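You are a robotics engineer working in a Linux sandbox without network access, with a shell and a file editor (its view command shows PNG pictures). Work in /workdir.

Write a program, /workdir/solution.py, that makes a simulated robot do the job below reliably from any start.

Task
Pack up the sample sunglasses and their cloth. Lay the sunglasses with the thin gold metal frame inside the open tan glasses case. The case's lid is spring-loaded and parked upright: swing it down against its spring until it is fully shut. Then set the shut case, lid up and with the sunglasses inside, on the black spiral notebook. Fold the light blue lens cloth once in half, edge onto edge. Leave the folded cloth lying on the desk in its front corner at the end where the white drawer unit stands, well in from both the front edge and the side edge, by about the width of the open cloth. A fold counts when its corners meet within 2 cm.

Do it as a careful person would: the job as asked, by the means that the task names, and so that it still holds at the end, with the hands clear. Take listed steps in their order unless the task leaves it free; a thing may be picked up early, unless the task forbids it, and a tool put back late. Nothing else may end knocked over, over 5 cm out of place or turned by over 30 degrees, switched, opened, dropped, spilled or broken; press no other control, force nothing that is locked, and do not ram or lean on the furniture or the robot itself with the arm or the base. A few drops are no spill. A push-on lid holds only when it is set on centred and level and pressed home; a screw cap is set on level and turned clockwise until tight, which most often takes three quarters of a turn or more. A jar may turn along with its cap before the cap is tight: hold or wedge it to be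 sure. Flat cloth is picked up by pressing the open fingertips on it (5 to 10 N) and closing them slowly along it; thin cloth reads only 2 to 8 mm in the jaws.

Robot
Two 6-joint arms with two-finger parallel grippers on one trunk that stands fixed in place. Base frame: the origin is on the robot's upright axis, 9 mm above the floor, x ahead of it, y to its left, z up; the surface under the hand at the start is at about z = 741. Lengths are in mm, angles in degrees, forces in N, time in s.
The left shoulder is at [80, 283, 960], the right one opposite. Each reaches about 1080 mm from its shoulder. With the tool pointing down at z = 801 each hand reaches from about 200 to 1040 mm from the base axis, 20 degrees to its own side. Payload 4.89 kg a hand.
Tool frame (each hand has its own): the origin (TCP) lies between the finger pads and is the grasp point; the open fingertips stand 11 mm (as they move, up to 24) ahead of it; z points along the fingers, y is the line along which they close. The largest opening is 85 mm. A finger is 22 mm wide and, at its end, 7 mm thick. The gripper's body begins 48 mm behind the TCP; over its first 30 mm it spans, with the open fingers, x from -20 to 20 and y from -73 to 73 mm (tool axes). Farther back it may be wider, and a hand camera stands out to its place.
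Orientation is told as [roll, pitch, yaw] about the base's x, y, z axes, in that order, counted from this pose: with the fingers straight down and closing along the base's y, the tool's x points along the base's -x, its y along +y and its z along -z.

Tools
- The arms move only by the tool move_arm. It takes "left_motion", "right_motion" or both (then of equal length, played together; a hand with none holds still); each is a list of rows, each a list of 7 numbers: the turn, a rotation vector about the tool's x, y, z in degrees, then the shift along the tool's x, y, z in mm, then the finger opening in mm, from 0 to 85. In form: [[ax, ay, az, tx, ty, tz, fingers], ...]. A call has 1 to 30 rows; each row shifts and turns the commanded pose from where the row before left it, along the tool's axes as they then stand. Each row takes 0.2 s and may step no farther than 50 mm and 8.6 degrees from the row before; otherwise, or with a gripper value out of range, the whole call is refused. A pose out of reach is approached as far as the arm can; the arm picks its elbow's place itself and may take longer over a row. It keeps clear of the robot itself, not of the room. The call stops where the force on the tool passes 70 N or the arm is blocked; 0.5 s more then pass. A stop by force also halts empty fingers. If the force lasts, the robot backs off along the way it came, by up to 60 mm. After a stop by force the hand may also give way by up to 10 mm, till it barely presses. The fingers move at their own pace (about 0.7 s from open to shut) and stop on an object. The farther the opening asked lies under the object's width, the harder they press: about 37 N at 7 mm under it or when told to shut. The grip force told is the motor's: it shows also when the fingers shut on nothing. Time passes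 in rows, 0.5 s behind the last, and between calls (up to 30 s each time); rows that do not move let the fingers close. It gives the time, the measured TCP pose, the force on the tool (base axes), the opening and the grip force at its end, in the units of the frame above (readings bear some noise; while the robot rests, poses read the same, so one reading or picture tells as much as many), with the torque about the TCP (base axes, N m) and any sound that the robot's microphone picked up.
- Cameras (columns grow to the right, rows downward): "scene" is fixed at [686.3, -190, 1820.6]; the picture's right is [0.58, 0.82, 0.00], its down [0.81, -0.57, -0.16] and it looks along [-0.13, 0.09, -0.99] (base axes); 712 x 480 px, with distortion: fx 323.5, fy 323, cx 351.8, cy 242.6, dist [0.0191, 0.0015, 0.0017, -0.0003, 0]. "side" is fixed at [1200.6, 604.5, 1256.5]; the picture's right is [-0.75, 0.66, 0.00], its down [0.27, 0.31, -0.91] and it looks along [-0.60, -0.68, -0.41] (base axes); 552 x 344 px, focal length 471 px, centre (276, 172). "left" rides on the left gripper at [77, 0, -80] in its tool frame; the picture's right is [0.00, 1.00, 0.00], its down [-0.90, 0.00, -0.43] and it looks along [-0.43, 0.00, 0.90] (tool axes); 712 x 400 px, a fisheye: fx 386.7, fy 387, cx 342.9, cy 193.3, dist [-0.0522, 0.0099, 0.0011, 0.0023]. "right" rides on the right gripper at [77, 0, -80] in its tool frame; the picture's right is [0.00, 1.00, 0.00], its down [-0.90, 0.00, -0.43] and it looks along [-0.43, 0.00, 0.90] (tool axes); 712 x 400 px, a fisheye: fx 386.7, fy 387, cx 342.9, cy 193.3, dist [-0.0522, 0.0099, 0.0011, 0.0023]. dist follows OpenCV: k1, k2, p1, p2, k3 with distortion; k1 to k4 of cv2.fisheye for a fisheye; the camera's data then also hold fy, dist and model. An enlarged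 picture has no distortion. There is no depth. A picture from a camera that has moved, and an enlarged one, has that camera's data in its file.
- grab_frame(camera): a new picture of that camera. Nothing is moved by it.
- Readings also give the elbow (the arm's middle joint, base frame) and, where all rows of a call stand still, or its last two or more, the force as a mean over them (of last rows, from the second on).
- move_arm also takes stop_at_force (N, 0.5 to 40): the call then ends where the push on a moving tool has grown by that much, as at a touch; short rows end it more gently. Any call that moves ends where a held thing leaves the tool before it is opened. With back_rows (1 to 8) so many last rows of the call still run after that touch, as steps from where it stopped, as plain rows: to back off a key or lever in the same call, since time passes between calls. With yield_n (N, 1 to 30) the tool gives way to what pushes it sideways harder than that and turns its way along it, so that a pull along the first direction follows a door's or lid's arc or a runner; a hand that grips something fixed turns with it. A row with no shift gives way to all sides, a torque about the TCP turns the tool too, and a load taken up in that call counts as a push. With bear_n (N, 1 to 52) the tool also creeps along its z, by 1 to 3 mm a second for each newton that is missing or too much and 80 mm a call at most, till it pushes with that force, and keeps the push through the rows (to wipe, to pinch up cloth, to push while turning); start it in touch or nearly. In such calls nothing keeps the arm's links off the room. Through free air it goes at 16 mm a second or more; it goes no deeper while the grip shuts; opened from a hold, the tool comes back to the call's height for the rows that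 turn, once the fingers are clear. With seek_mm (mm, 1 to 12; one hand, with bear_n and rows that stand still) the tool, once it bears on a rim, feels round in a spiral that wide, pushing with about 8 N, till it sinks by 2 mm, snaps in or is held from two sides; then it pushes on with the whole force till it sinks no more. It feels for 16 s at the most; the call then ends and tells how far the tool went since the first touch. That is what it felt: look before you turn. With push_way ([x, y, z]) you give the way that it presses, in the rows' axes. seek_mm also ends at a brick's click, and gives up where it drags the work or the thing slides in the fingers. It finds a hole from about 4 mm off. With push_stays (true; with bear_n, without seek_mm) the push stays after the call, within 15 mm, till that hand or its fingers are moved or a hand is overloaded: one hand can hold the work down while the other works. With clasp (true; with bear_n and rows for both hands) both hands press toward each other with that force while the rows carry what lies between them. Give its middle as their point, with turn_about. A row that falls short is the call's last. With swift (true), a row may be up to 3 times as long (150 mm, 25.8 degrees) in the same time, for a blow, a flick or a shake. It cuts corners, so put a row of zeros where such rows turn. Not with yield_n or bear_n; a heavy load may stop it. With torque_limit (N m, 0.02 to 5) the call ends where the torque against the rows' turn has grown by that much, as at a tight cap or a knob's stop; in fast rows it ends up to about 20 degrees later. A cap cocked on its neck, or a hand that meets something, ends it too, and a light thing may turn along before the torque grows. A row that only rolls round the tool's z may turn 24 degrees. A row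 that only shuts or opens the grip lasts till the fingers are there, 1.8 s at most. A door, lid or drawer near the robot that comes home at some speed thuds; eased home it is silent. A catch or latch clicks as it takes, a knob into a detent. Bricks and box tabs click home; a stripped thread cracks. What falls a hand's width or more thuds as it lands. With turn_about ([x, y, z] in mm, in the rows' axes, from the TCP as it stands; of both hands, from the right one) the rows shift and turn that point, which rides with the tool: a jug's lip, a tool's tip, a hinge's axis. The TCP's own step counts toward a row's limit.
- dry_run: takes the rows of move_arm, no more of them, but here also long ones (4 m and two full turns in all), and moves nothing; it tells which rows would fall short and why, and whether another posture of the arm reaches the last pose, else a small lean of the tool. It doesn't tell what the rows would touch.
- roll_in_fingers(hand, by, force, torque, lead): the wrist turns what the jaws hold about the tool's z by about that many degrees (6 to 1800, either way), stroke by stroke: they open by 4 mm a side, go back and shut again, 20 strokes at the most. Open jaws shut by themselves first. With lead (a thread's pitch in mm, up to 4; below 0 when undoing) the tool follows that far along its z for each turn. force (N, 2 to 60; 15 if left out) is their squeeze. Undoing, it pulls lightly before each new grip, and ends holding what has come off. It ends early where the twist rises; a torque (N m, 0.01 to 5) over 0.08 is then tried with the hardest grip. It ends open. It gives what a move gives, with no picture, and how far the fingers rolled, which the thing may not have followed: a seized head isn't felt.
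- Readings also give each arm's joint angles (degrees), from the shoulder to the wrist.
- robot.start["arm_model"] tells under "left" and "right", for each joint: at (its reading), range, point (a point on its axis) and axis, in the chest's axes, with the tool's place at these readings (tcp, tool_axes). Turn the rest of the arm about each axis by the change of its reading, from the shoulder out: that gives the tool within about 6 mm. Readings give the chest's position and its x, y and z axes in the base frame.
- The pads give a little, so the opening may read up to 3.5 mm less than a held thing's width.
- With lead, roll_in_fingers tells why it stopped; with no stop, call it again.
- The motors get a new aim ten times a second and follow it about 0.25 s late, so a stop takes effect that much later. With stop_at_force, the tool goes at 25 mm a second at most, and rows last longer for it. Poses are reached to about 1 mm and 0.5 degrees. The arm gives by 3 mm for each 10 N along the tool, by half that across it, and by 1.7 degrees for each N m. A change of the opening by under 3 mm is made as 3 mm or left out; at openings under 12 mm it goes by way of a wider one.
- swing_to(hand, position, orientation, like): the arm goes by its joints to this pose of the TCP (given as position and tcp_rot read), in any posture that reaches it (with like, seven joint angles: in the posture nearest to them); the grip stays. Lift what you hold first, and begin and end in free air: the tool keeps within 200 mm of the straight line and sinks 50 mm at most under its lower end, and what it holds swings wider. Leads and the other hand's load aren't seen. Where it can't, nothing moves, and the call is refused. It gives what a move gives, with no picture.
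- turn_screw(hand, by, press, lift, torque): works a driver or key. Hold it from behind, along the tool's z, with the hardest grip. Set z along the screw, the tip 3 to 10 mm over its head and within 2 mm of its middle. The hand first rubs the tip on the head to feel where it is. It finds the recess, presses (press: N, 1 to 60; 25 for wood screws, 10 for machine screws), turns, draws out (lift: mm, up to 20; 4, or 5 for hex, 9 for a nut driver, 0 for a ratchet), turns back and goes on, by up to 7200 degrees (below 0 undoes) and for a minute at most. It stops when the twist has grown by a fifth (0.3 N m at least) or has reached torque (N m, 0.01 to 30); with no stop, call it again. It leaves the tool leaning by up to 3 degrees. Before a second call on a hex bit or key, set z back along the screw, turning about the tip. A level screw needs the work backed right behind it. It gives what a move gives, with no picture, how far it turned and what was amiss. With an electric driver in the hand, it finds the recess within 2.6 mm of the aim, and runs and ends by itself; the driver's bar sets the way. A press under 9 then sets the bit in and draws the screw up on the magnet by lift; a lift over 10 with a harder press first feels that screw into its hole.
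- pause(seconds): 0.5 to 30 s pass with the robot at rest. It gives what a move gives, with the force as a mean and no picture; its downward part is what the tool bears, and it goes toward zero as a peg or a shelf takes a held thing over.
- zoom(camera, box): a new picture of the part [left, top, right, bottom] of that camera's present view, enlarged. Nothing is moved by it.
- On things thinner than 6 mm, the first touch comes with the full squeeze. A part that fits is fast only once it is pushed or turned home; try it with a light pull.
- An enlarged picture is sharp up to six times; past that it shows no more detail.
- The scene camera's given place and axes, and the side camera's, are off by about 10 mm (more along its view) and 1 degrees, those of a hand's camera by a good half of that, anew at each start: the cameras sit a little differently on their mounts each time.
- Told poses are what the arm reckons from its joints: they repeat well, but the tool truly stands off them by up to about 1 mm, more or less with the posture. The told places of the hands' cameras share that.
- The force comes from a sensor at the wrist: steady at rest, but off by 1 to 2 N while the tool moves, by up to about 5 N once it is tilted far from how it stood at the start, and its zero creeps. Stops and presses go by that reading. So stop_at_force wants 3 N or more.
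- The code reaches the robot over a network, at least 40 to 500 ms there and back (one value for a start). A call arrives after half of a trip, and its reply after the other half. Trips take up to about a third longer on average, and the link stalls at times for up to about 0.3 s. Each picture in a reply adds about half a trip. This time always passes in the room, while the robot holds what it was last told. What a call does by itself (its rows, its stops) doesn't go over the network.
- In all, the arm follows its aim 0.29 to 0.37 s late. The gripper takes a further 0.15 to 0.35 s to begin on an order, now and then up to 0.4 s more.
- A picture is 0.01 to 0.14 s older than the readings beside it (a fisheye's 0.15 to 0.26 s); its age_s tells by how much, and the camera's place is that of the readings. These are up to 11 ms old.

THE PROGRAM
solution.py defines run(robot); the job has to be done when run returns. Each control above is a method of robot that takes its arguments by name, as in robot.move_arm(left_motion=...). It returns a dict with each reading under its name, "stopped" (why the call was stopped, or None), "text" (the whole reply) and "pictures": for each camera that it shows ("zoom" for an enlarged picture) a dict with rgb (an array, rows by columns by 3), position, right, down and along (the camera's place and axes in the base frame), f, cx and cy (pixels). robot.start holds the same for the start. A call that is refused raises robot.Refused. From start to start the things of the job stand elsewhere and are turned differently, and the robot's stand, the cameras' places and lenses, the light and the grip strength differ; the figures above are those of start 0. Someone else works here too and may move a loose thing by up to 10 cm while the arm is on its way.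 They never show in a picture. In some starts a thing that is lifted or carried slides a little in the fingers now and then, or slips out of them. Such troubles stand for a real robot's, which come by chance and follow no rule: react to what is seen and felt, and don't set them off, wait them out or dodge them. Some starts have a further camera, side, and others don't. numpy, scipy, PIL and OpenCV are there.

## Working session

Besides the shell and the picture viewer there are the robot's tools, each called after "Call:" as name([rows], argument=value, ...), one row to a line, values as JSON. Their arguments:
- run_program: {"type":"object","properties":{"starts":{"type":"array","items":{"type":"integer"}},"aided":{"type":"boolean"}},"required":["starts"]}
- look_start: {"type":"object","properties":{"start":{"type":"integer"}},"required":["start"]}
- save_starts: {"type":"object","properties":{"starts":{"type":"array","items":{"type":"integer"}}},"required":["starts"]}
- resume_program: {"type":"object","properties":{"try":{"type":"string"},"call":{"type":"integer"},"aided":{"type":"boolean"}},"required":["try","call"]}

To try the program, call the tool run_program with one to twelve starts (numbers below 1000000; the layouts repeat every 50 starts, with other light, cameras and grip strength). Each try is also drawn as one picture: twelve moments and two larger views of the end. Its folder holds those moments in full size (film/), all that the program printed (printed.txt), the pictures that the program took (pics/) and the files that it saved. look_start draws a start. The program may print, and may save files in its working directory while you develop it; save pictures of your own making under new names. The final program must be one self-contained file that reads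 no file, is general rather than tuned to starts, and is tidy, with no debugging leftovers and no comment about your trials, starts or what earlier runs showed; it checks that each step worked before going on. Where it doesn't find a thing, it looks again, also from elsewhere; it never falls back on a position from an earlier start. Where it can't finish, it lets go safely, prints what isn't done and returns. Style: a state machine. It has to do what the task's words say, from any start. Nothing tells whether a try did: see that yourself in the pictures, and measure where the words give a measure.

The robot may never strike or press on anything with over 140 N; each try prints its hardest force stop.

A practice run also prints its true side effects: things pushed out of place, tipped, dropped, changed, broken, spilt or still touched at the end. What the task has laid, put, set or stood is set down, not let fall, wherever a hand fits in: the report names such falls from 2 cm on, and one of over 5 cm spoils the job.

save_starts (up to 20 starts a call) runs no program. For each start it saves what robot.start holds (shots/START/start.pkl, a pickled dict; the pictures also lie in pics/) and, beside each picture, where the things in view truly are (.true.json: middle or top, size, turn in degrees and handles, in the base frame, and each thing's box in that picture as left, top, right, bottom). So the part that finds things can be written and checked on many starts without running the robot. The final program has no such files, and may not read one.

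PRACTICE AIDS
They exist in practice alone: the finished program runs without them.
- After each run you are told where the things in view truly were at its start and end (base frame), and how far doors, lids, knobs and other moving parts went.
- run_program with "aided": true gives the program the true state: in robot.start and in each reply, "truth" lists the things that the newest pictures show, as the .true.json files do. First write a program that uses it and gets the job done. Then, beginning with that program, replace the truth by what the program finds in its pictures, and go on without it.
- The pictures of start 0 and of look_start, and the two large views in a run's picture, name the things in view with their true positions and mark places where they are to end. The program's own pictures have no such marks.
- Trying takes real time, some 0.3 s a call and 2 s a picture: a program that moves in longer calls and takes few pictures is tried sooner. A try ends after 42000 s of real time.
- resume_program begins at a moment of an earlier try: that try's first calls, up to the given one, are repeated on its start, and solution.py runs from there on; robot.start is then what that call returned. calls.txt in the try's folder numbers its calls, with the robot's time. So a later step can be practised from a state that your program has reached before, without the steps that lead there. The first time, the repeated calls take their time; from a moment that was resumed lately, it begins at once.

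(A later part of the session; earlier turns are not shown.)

View /workdir/dev/final_ends.png

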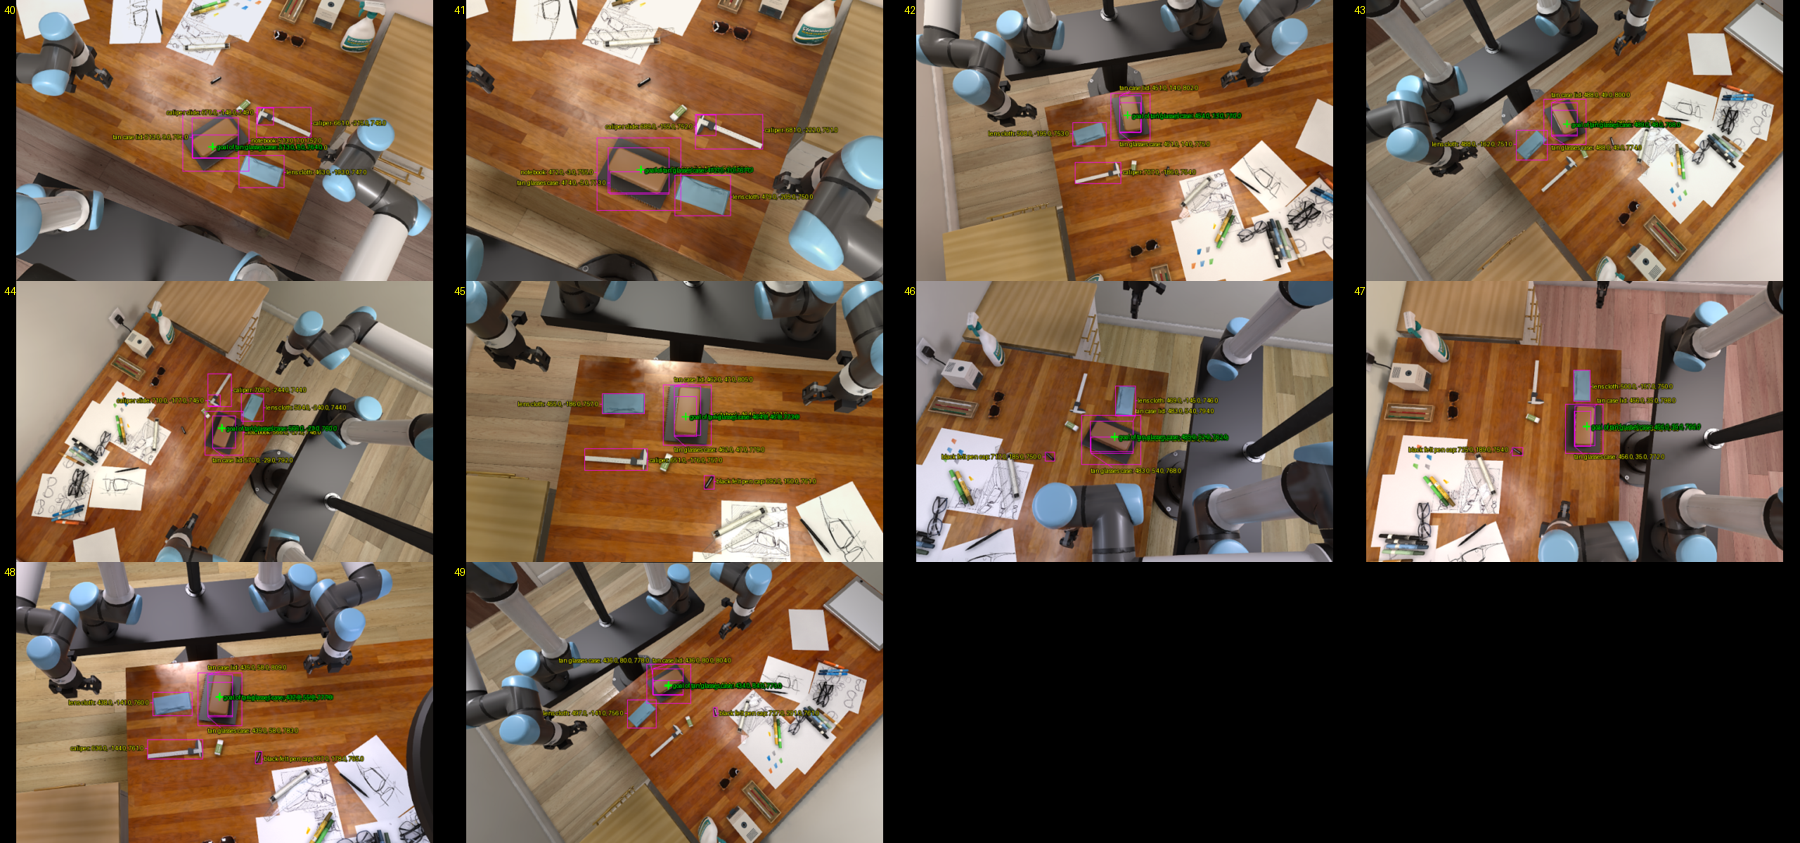

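View /workdir/dev/final_41.png

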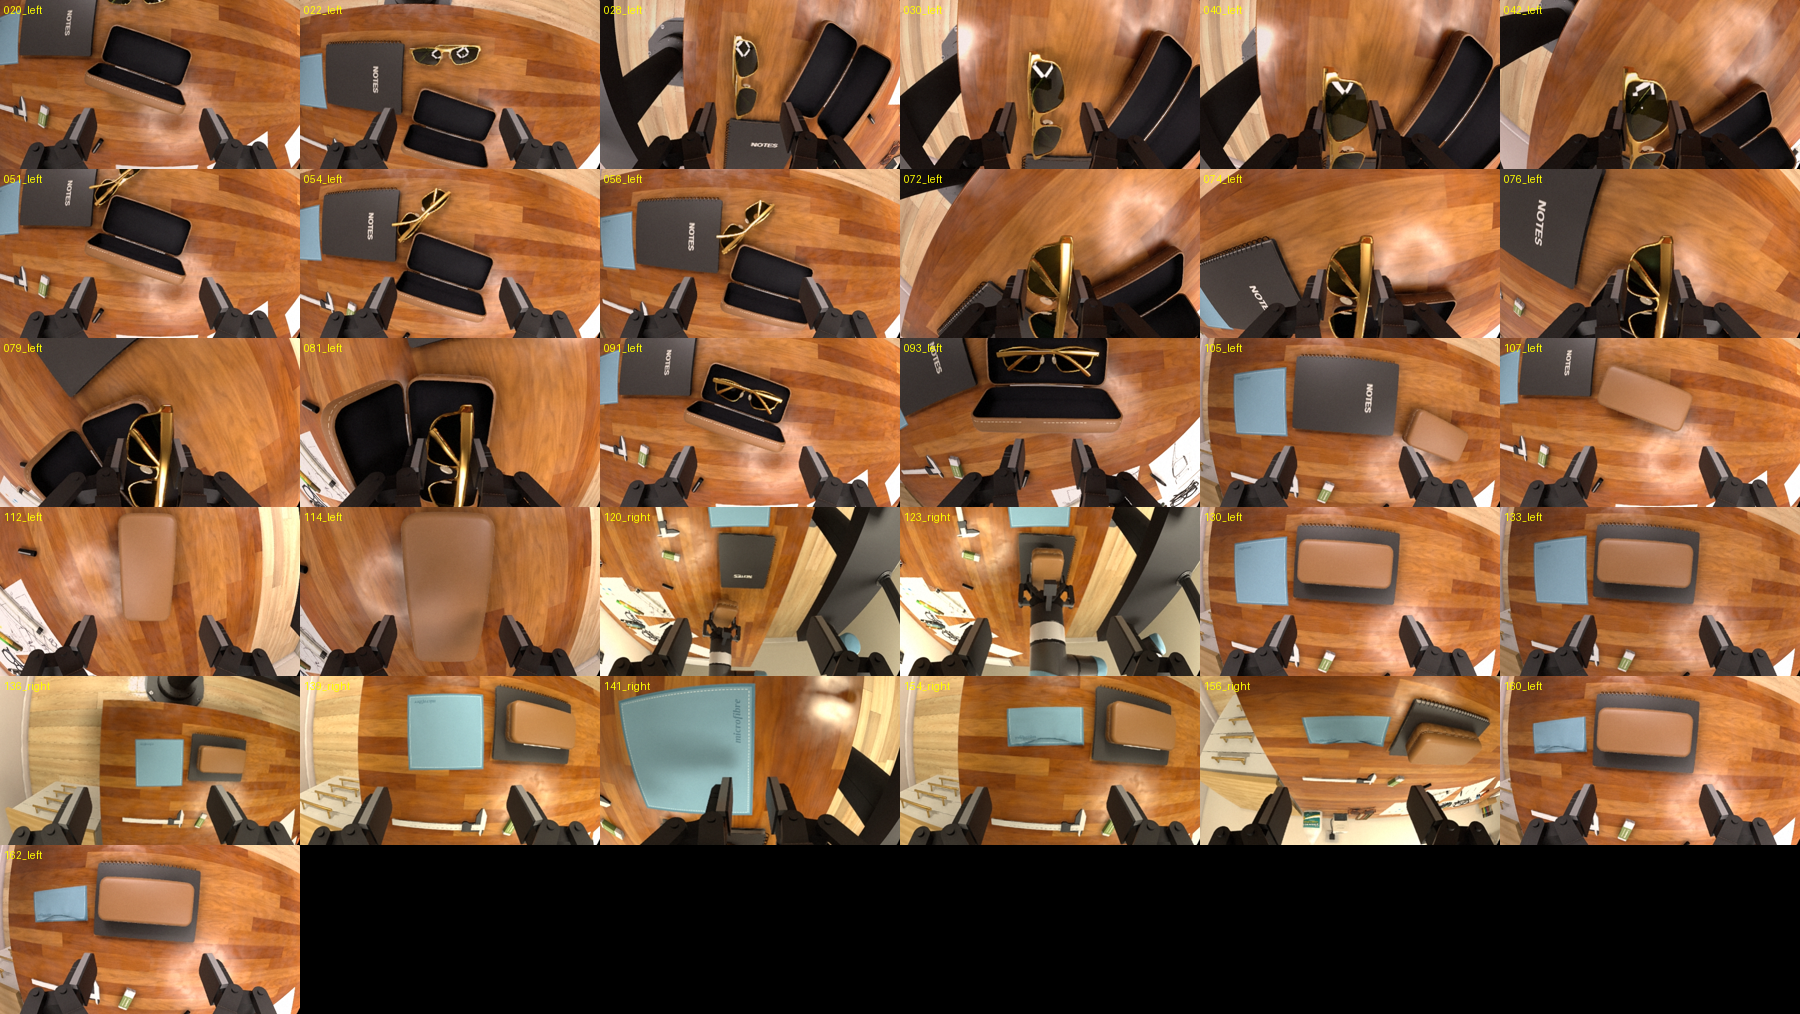

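View /workdir/dev/final_42.png

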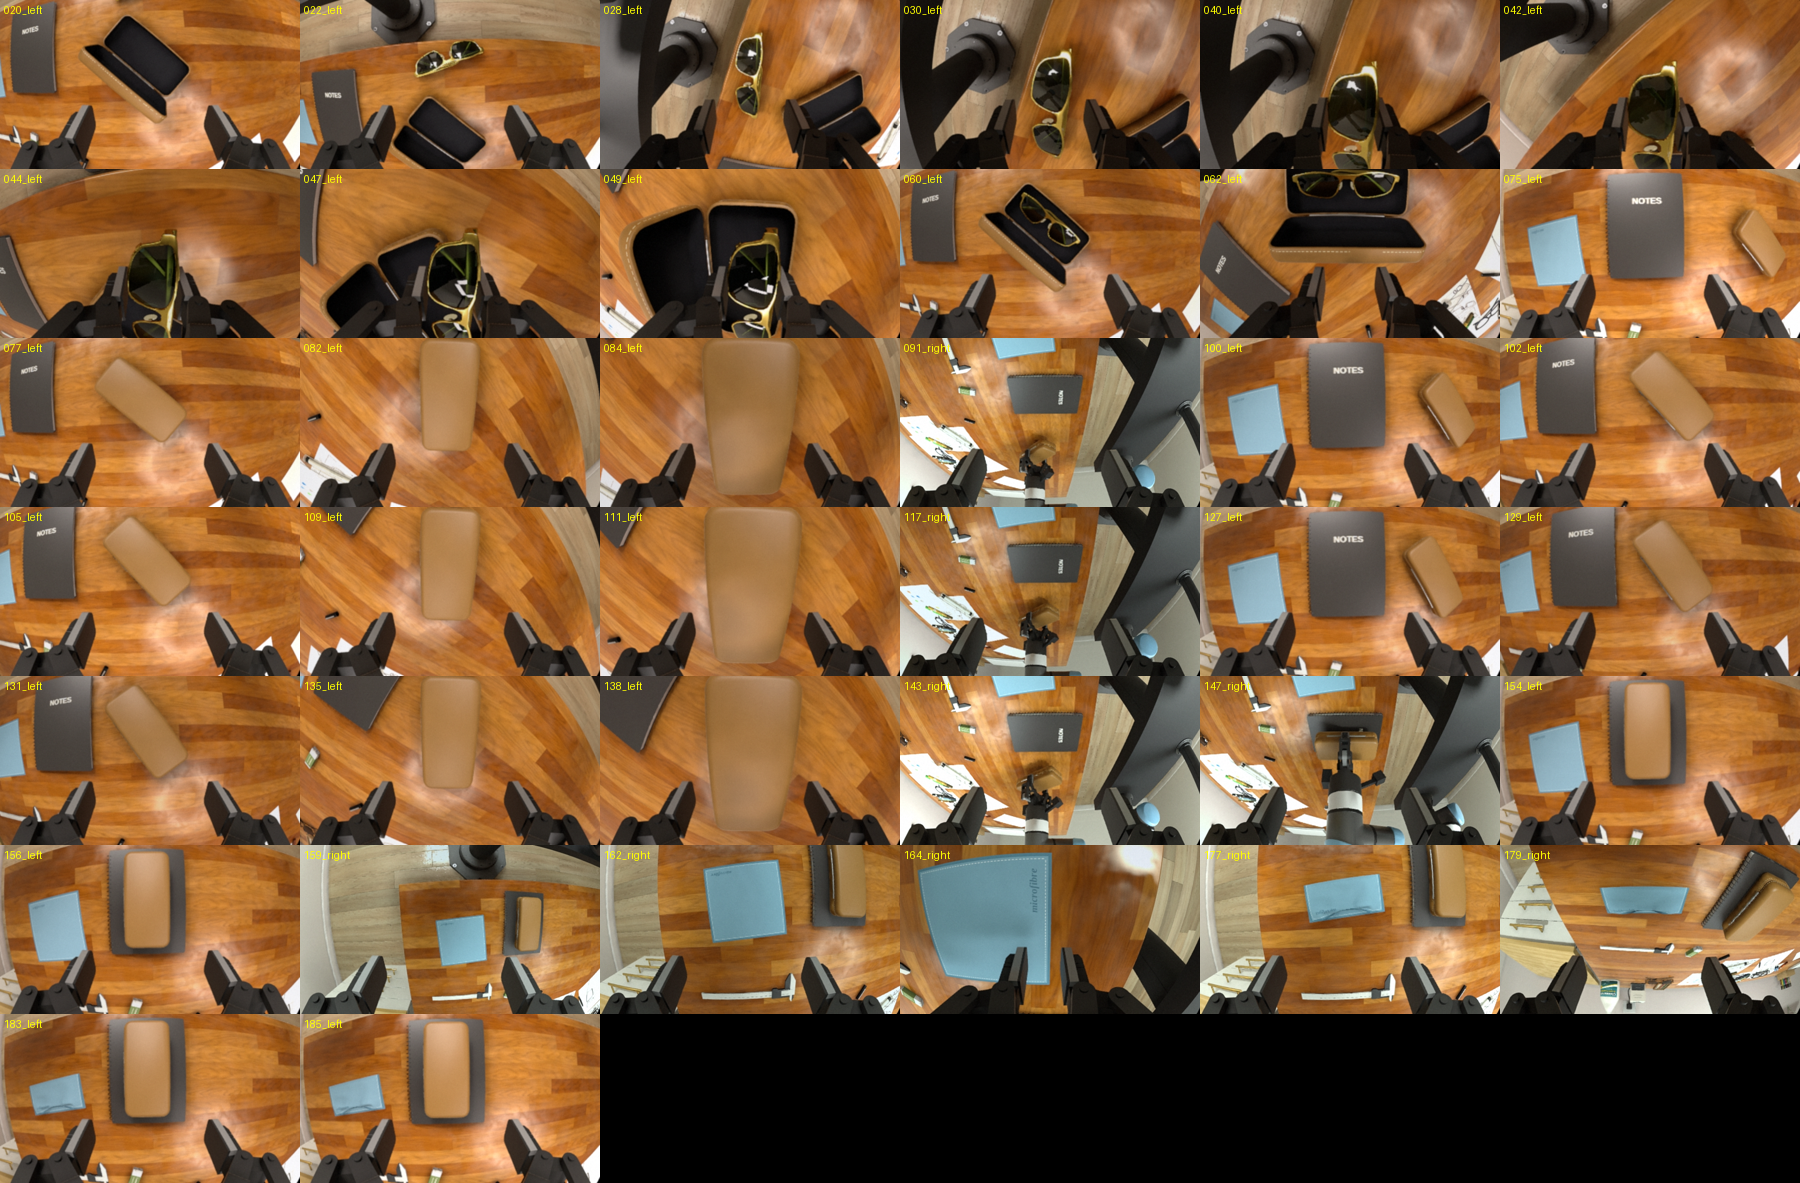

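View /workdir/dev/final_46.png

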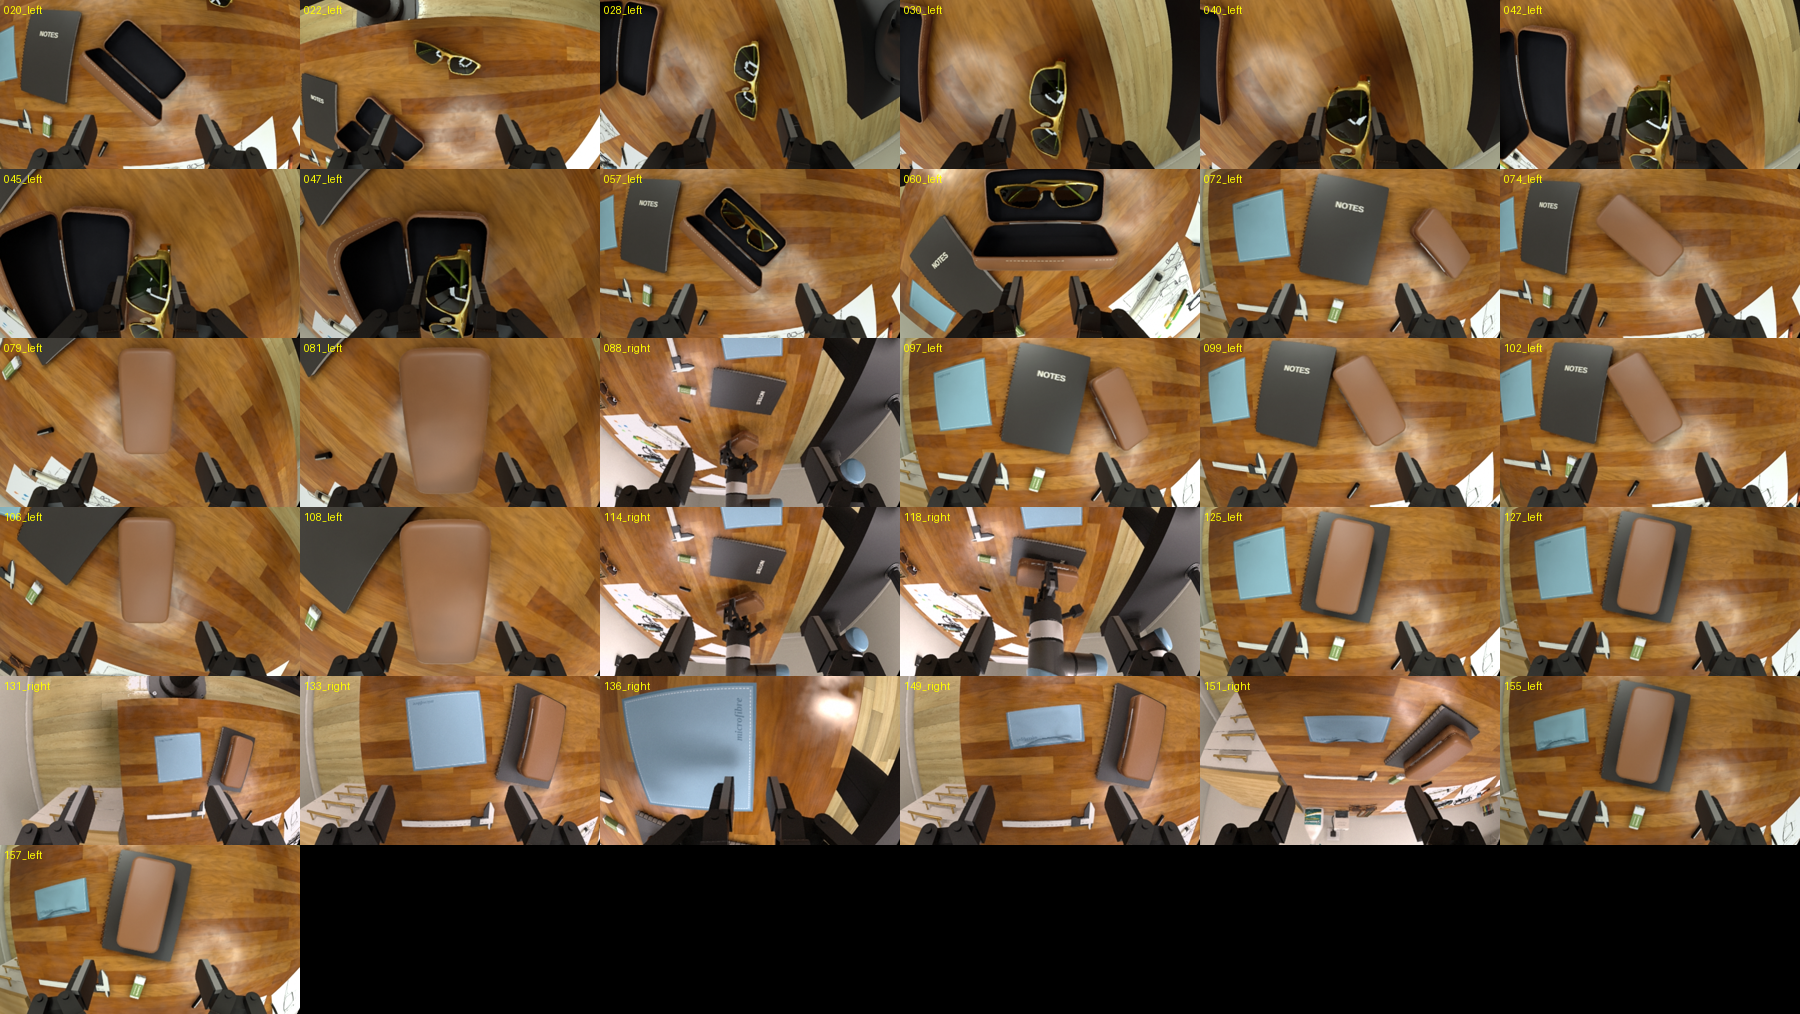

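```bash
cd /workdir && cmp solution.py main.py && echo "clean build" && python3 -m py_compile solution.py && grep -nE "^(import|from) |print\(|[^_a-z]open\(|pickle|truth|imwrite|\.save\(|sleep|#" solution.py; wc -l solution.py
```

```text
clean build
7:import itertools
8:from collections import Counter, namedtuple
10:import cv2
11:import numpy as np
12:from scipy.ndimage import maximum_filter1d
13:from scipy.optimize import least_squares
14:from scipy.spatial.transform import Rotation
38:# A pose is [x, y, z, roll, pitch, yaw] of a TCP; its yaw is not wrapped, so it tells how the wrist is wound.
265:# A tone marks each pixel: 1 if it looks like the thing, -1 if like the thing's surroundings.
863:    # Moving about and looking
917:    # States: getting to know the desk
942:    # States: the sunglasses
1116:    # States: the case
1241:    # States: the cloth
1369:        print(f"Stopped because {reason}. Not done: {undone or 'the last check'}.")
1370 solution.py
```

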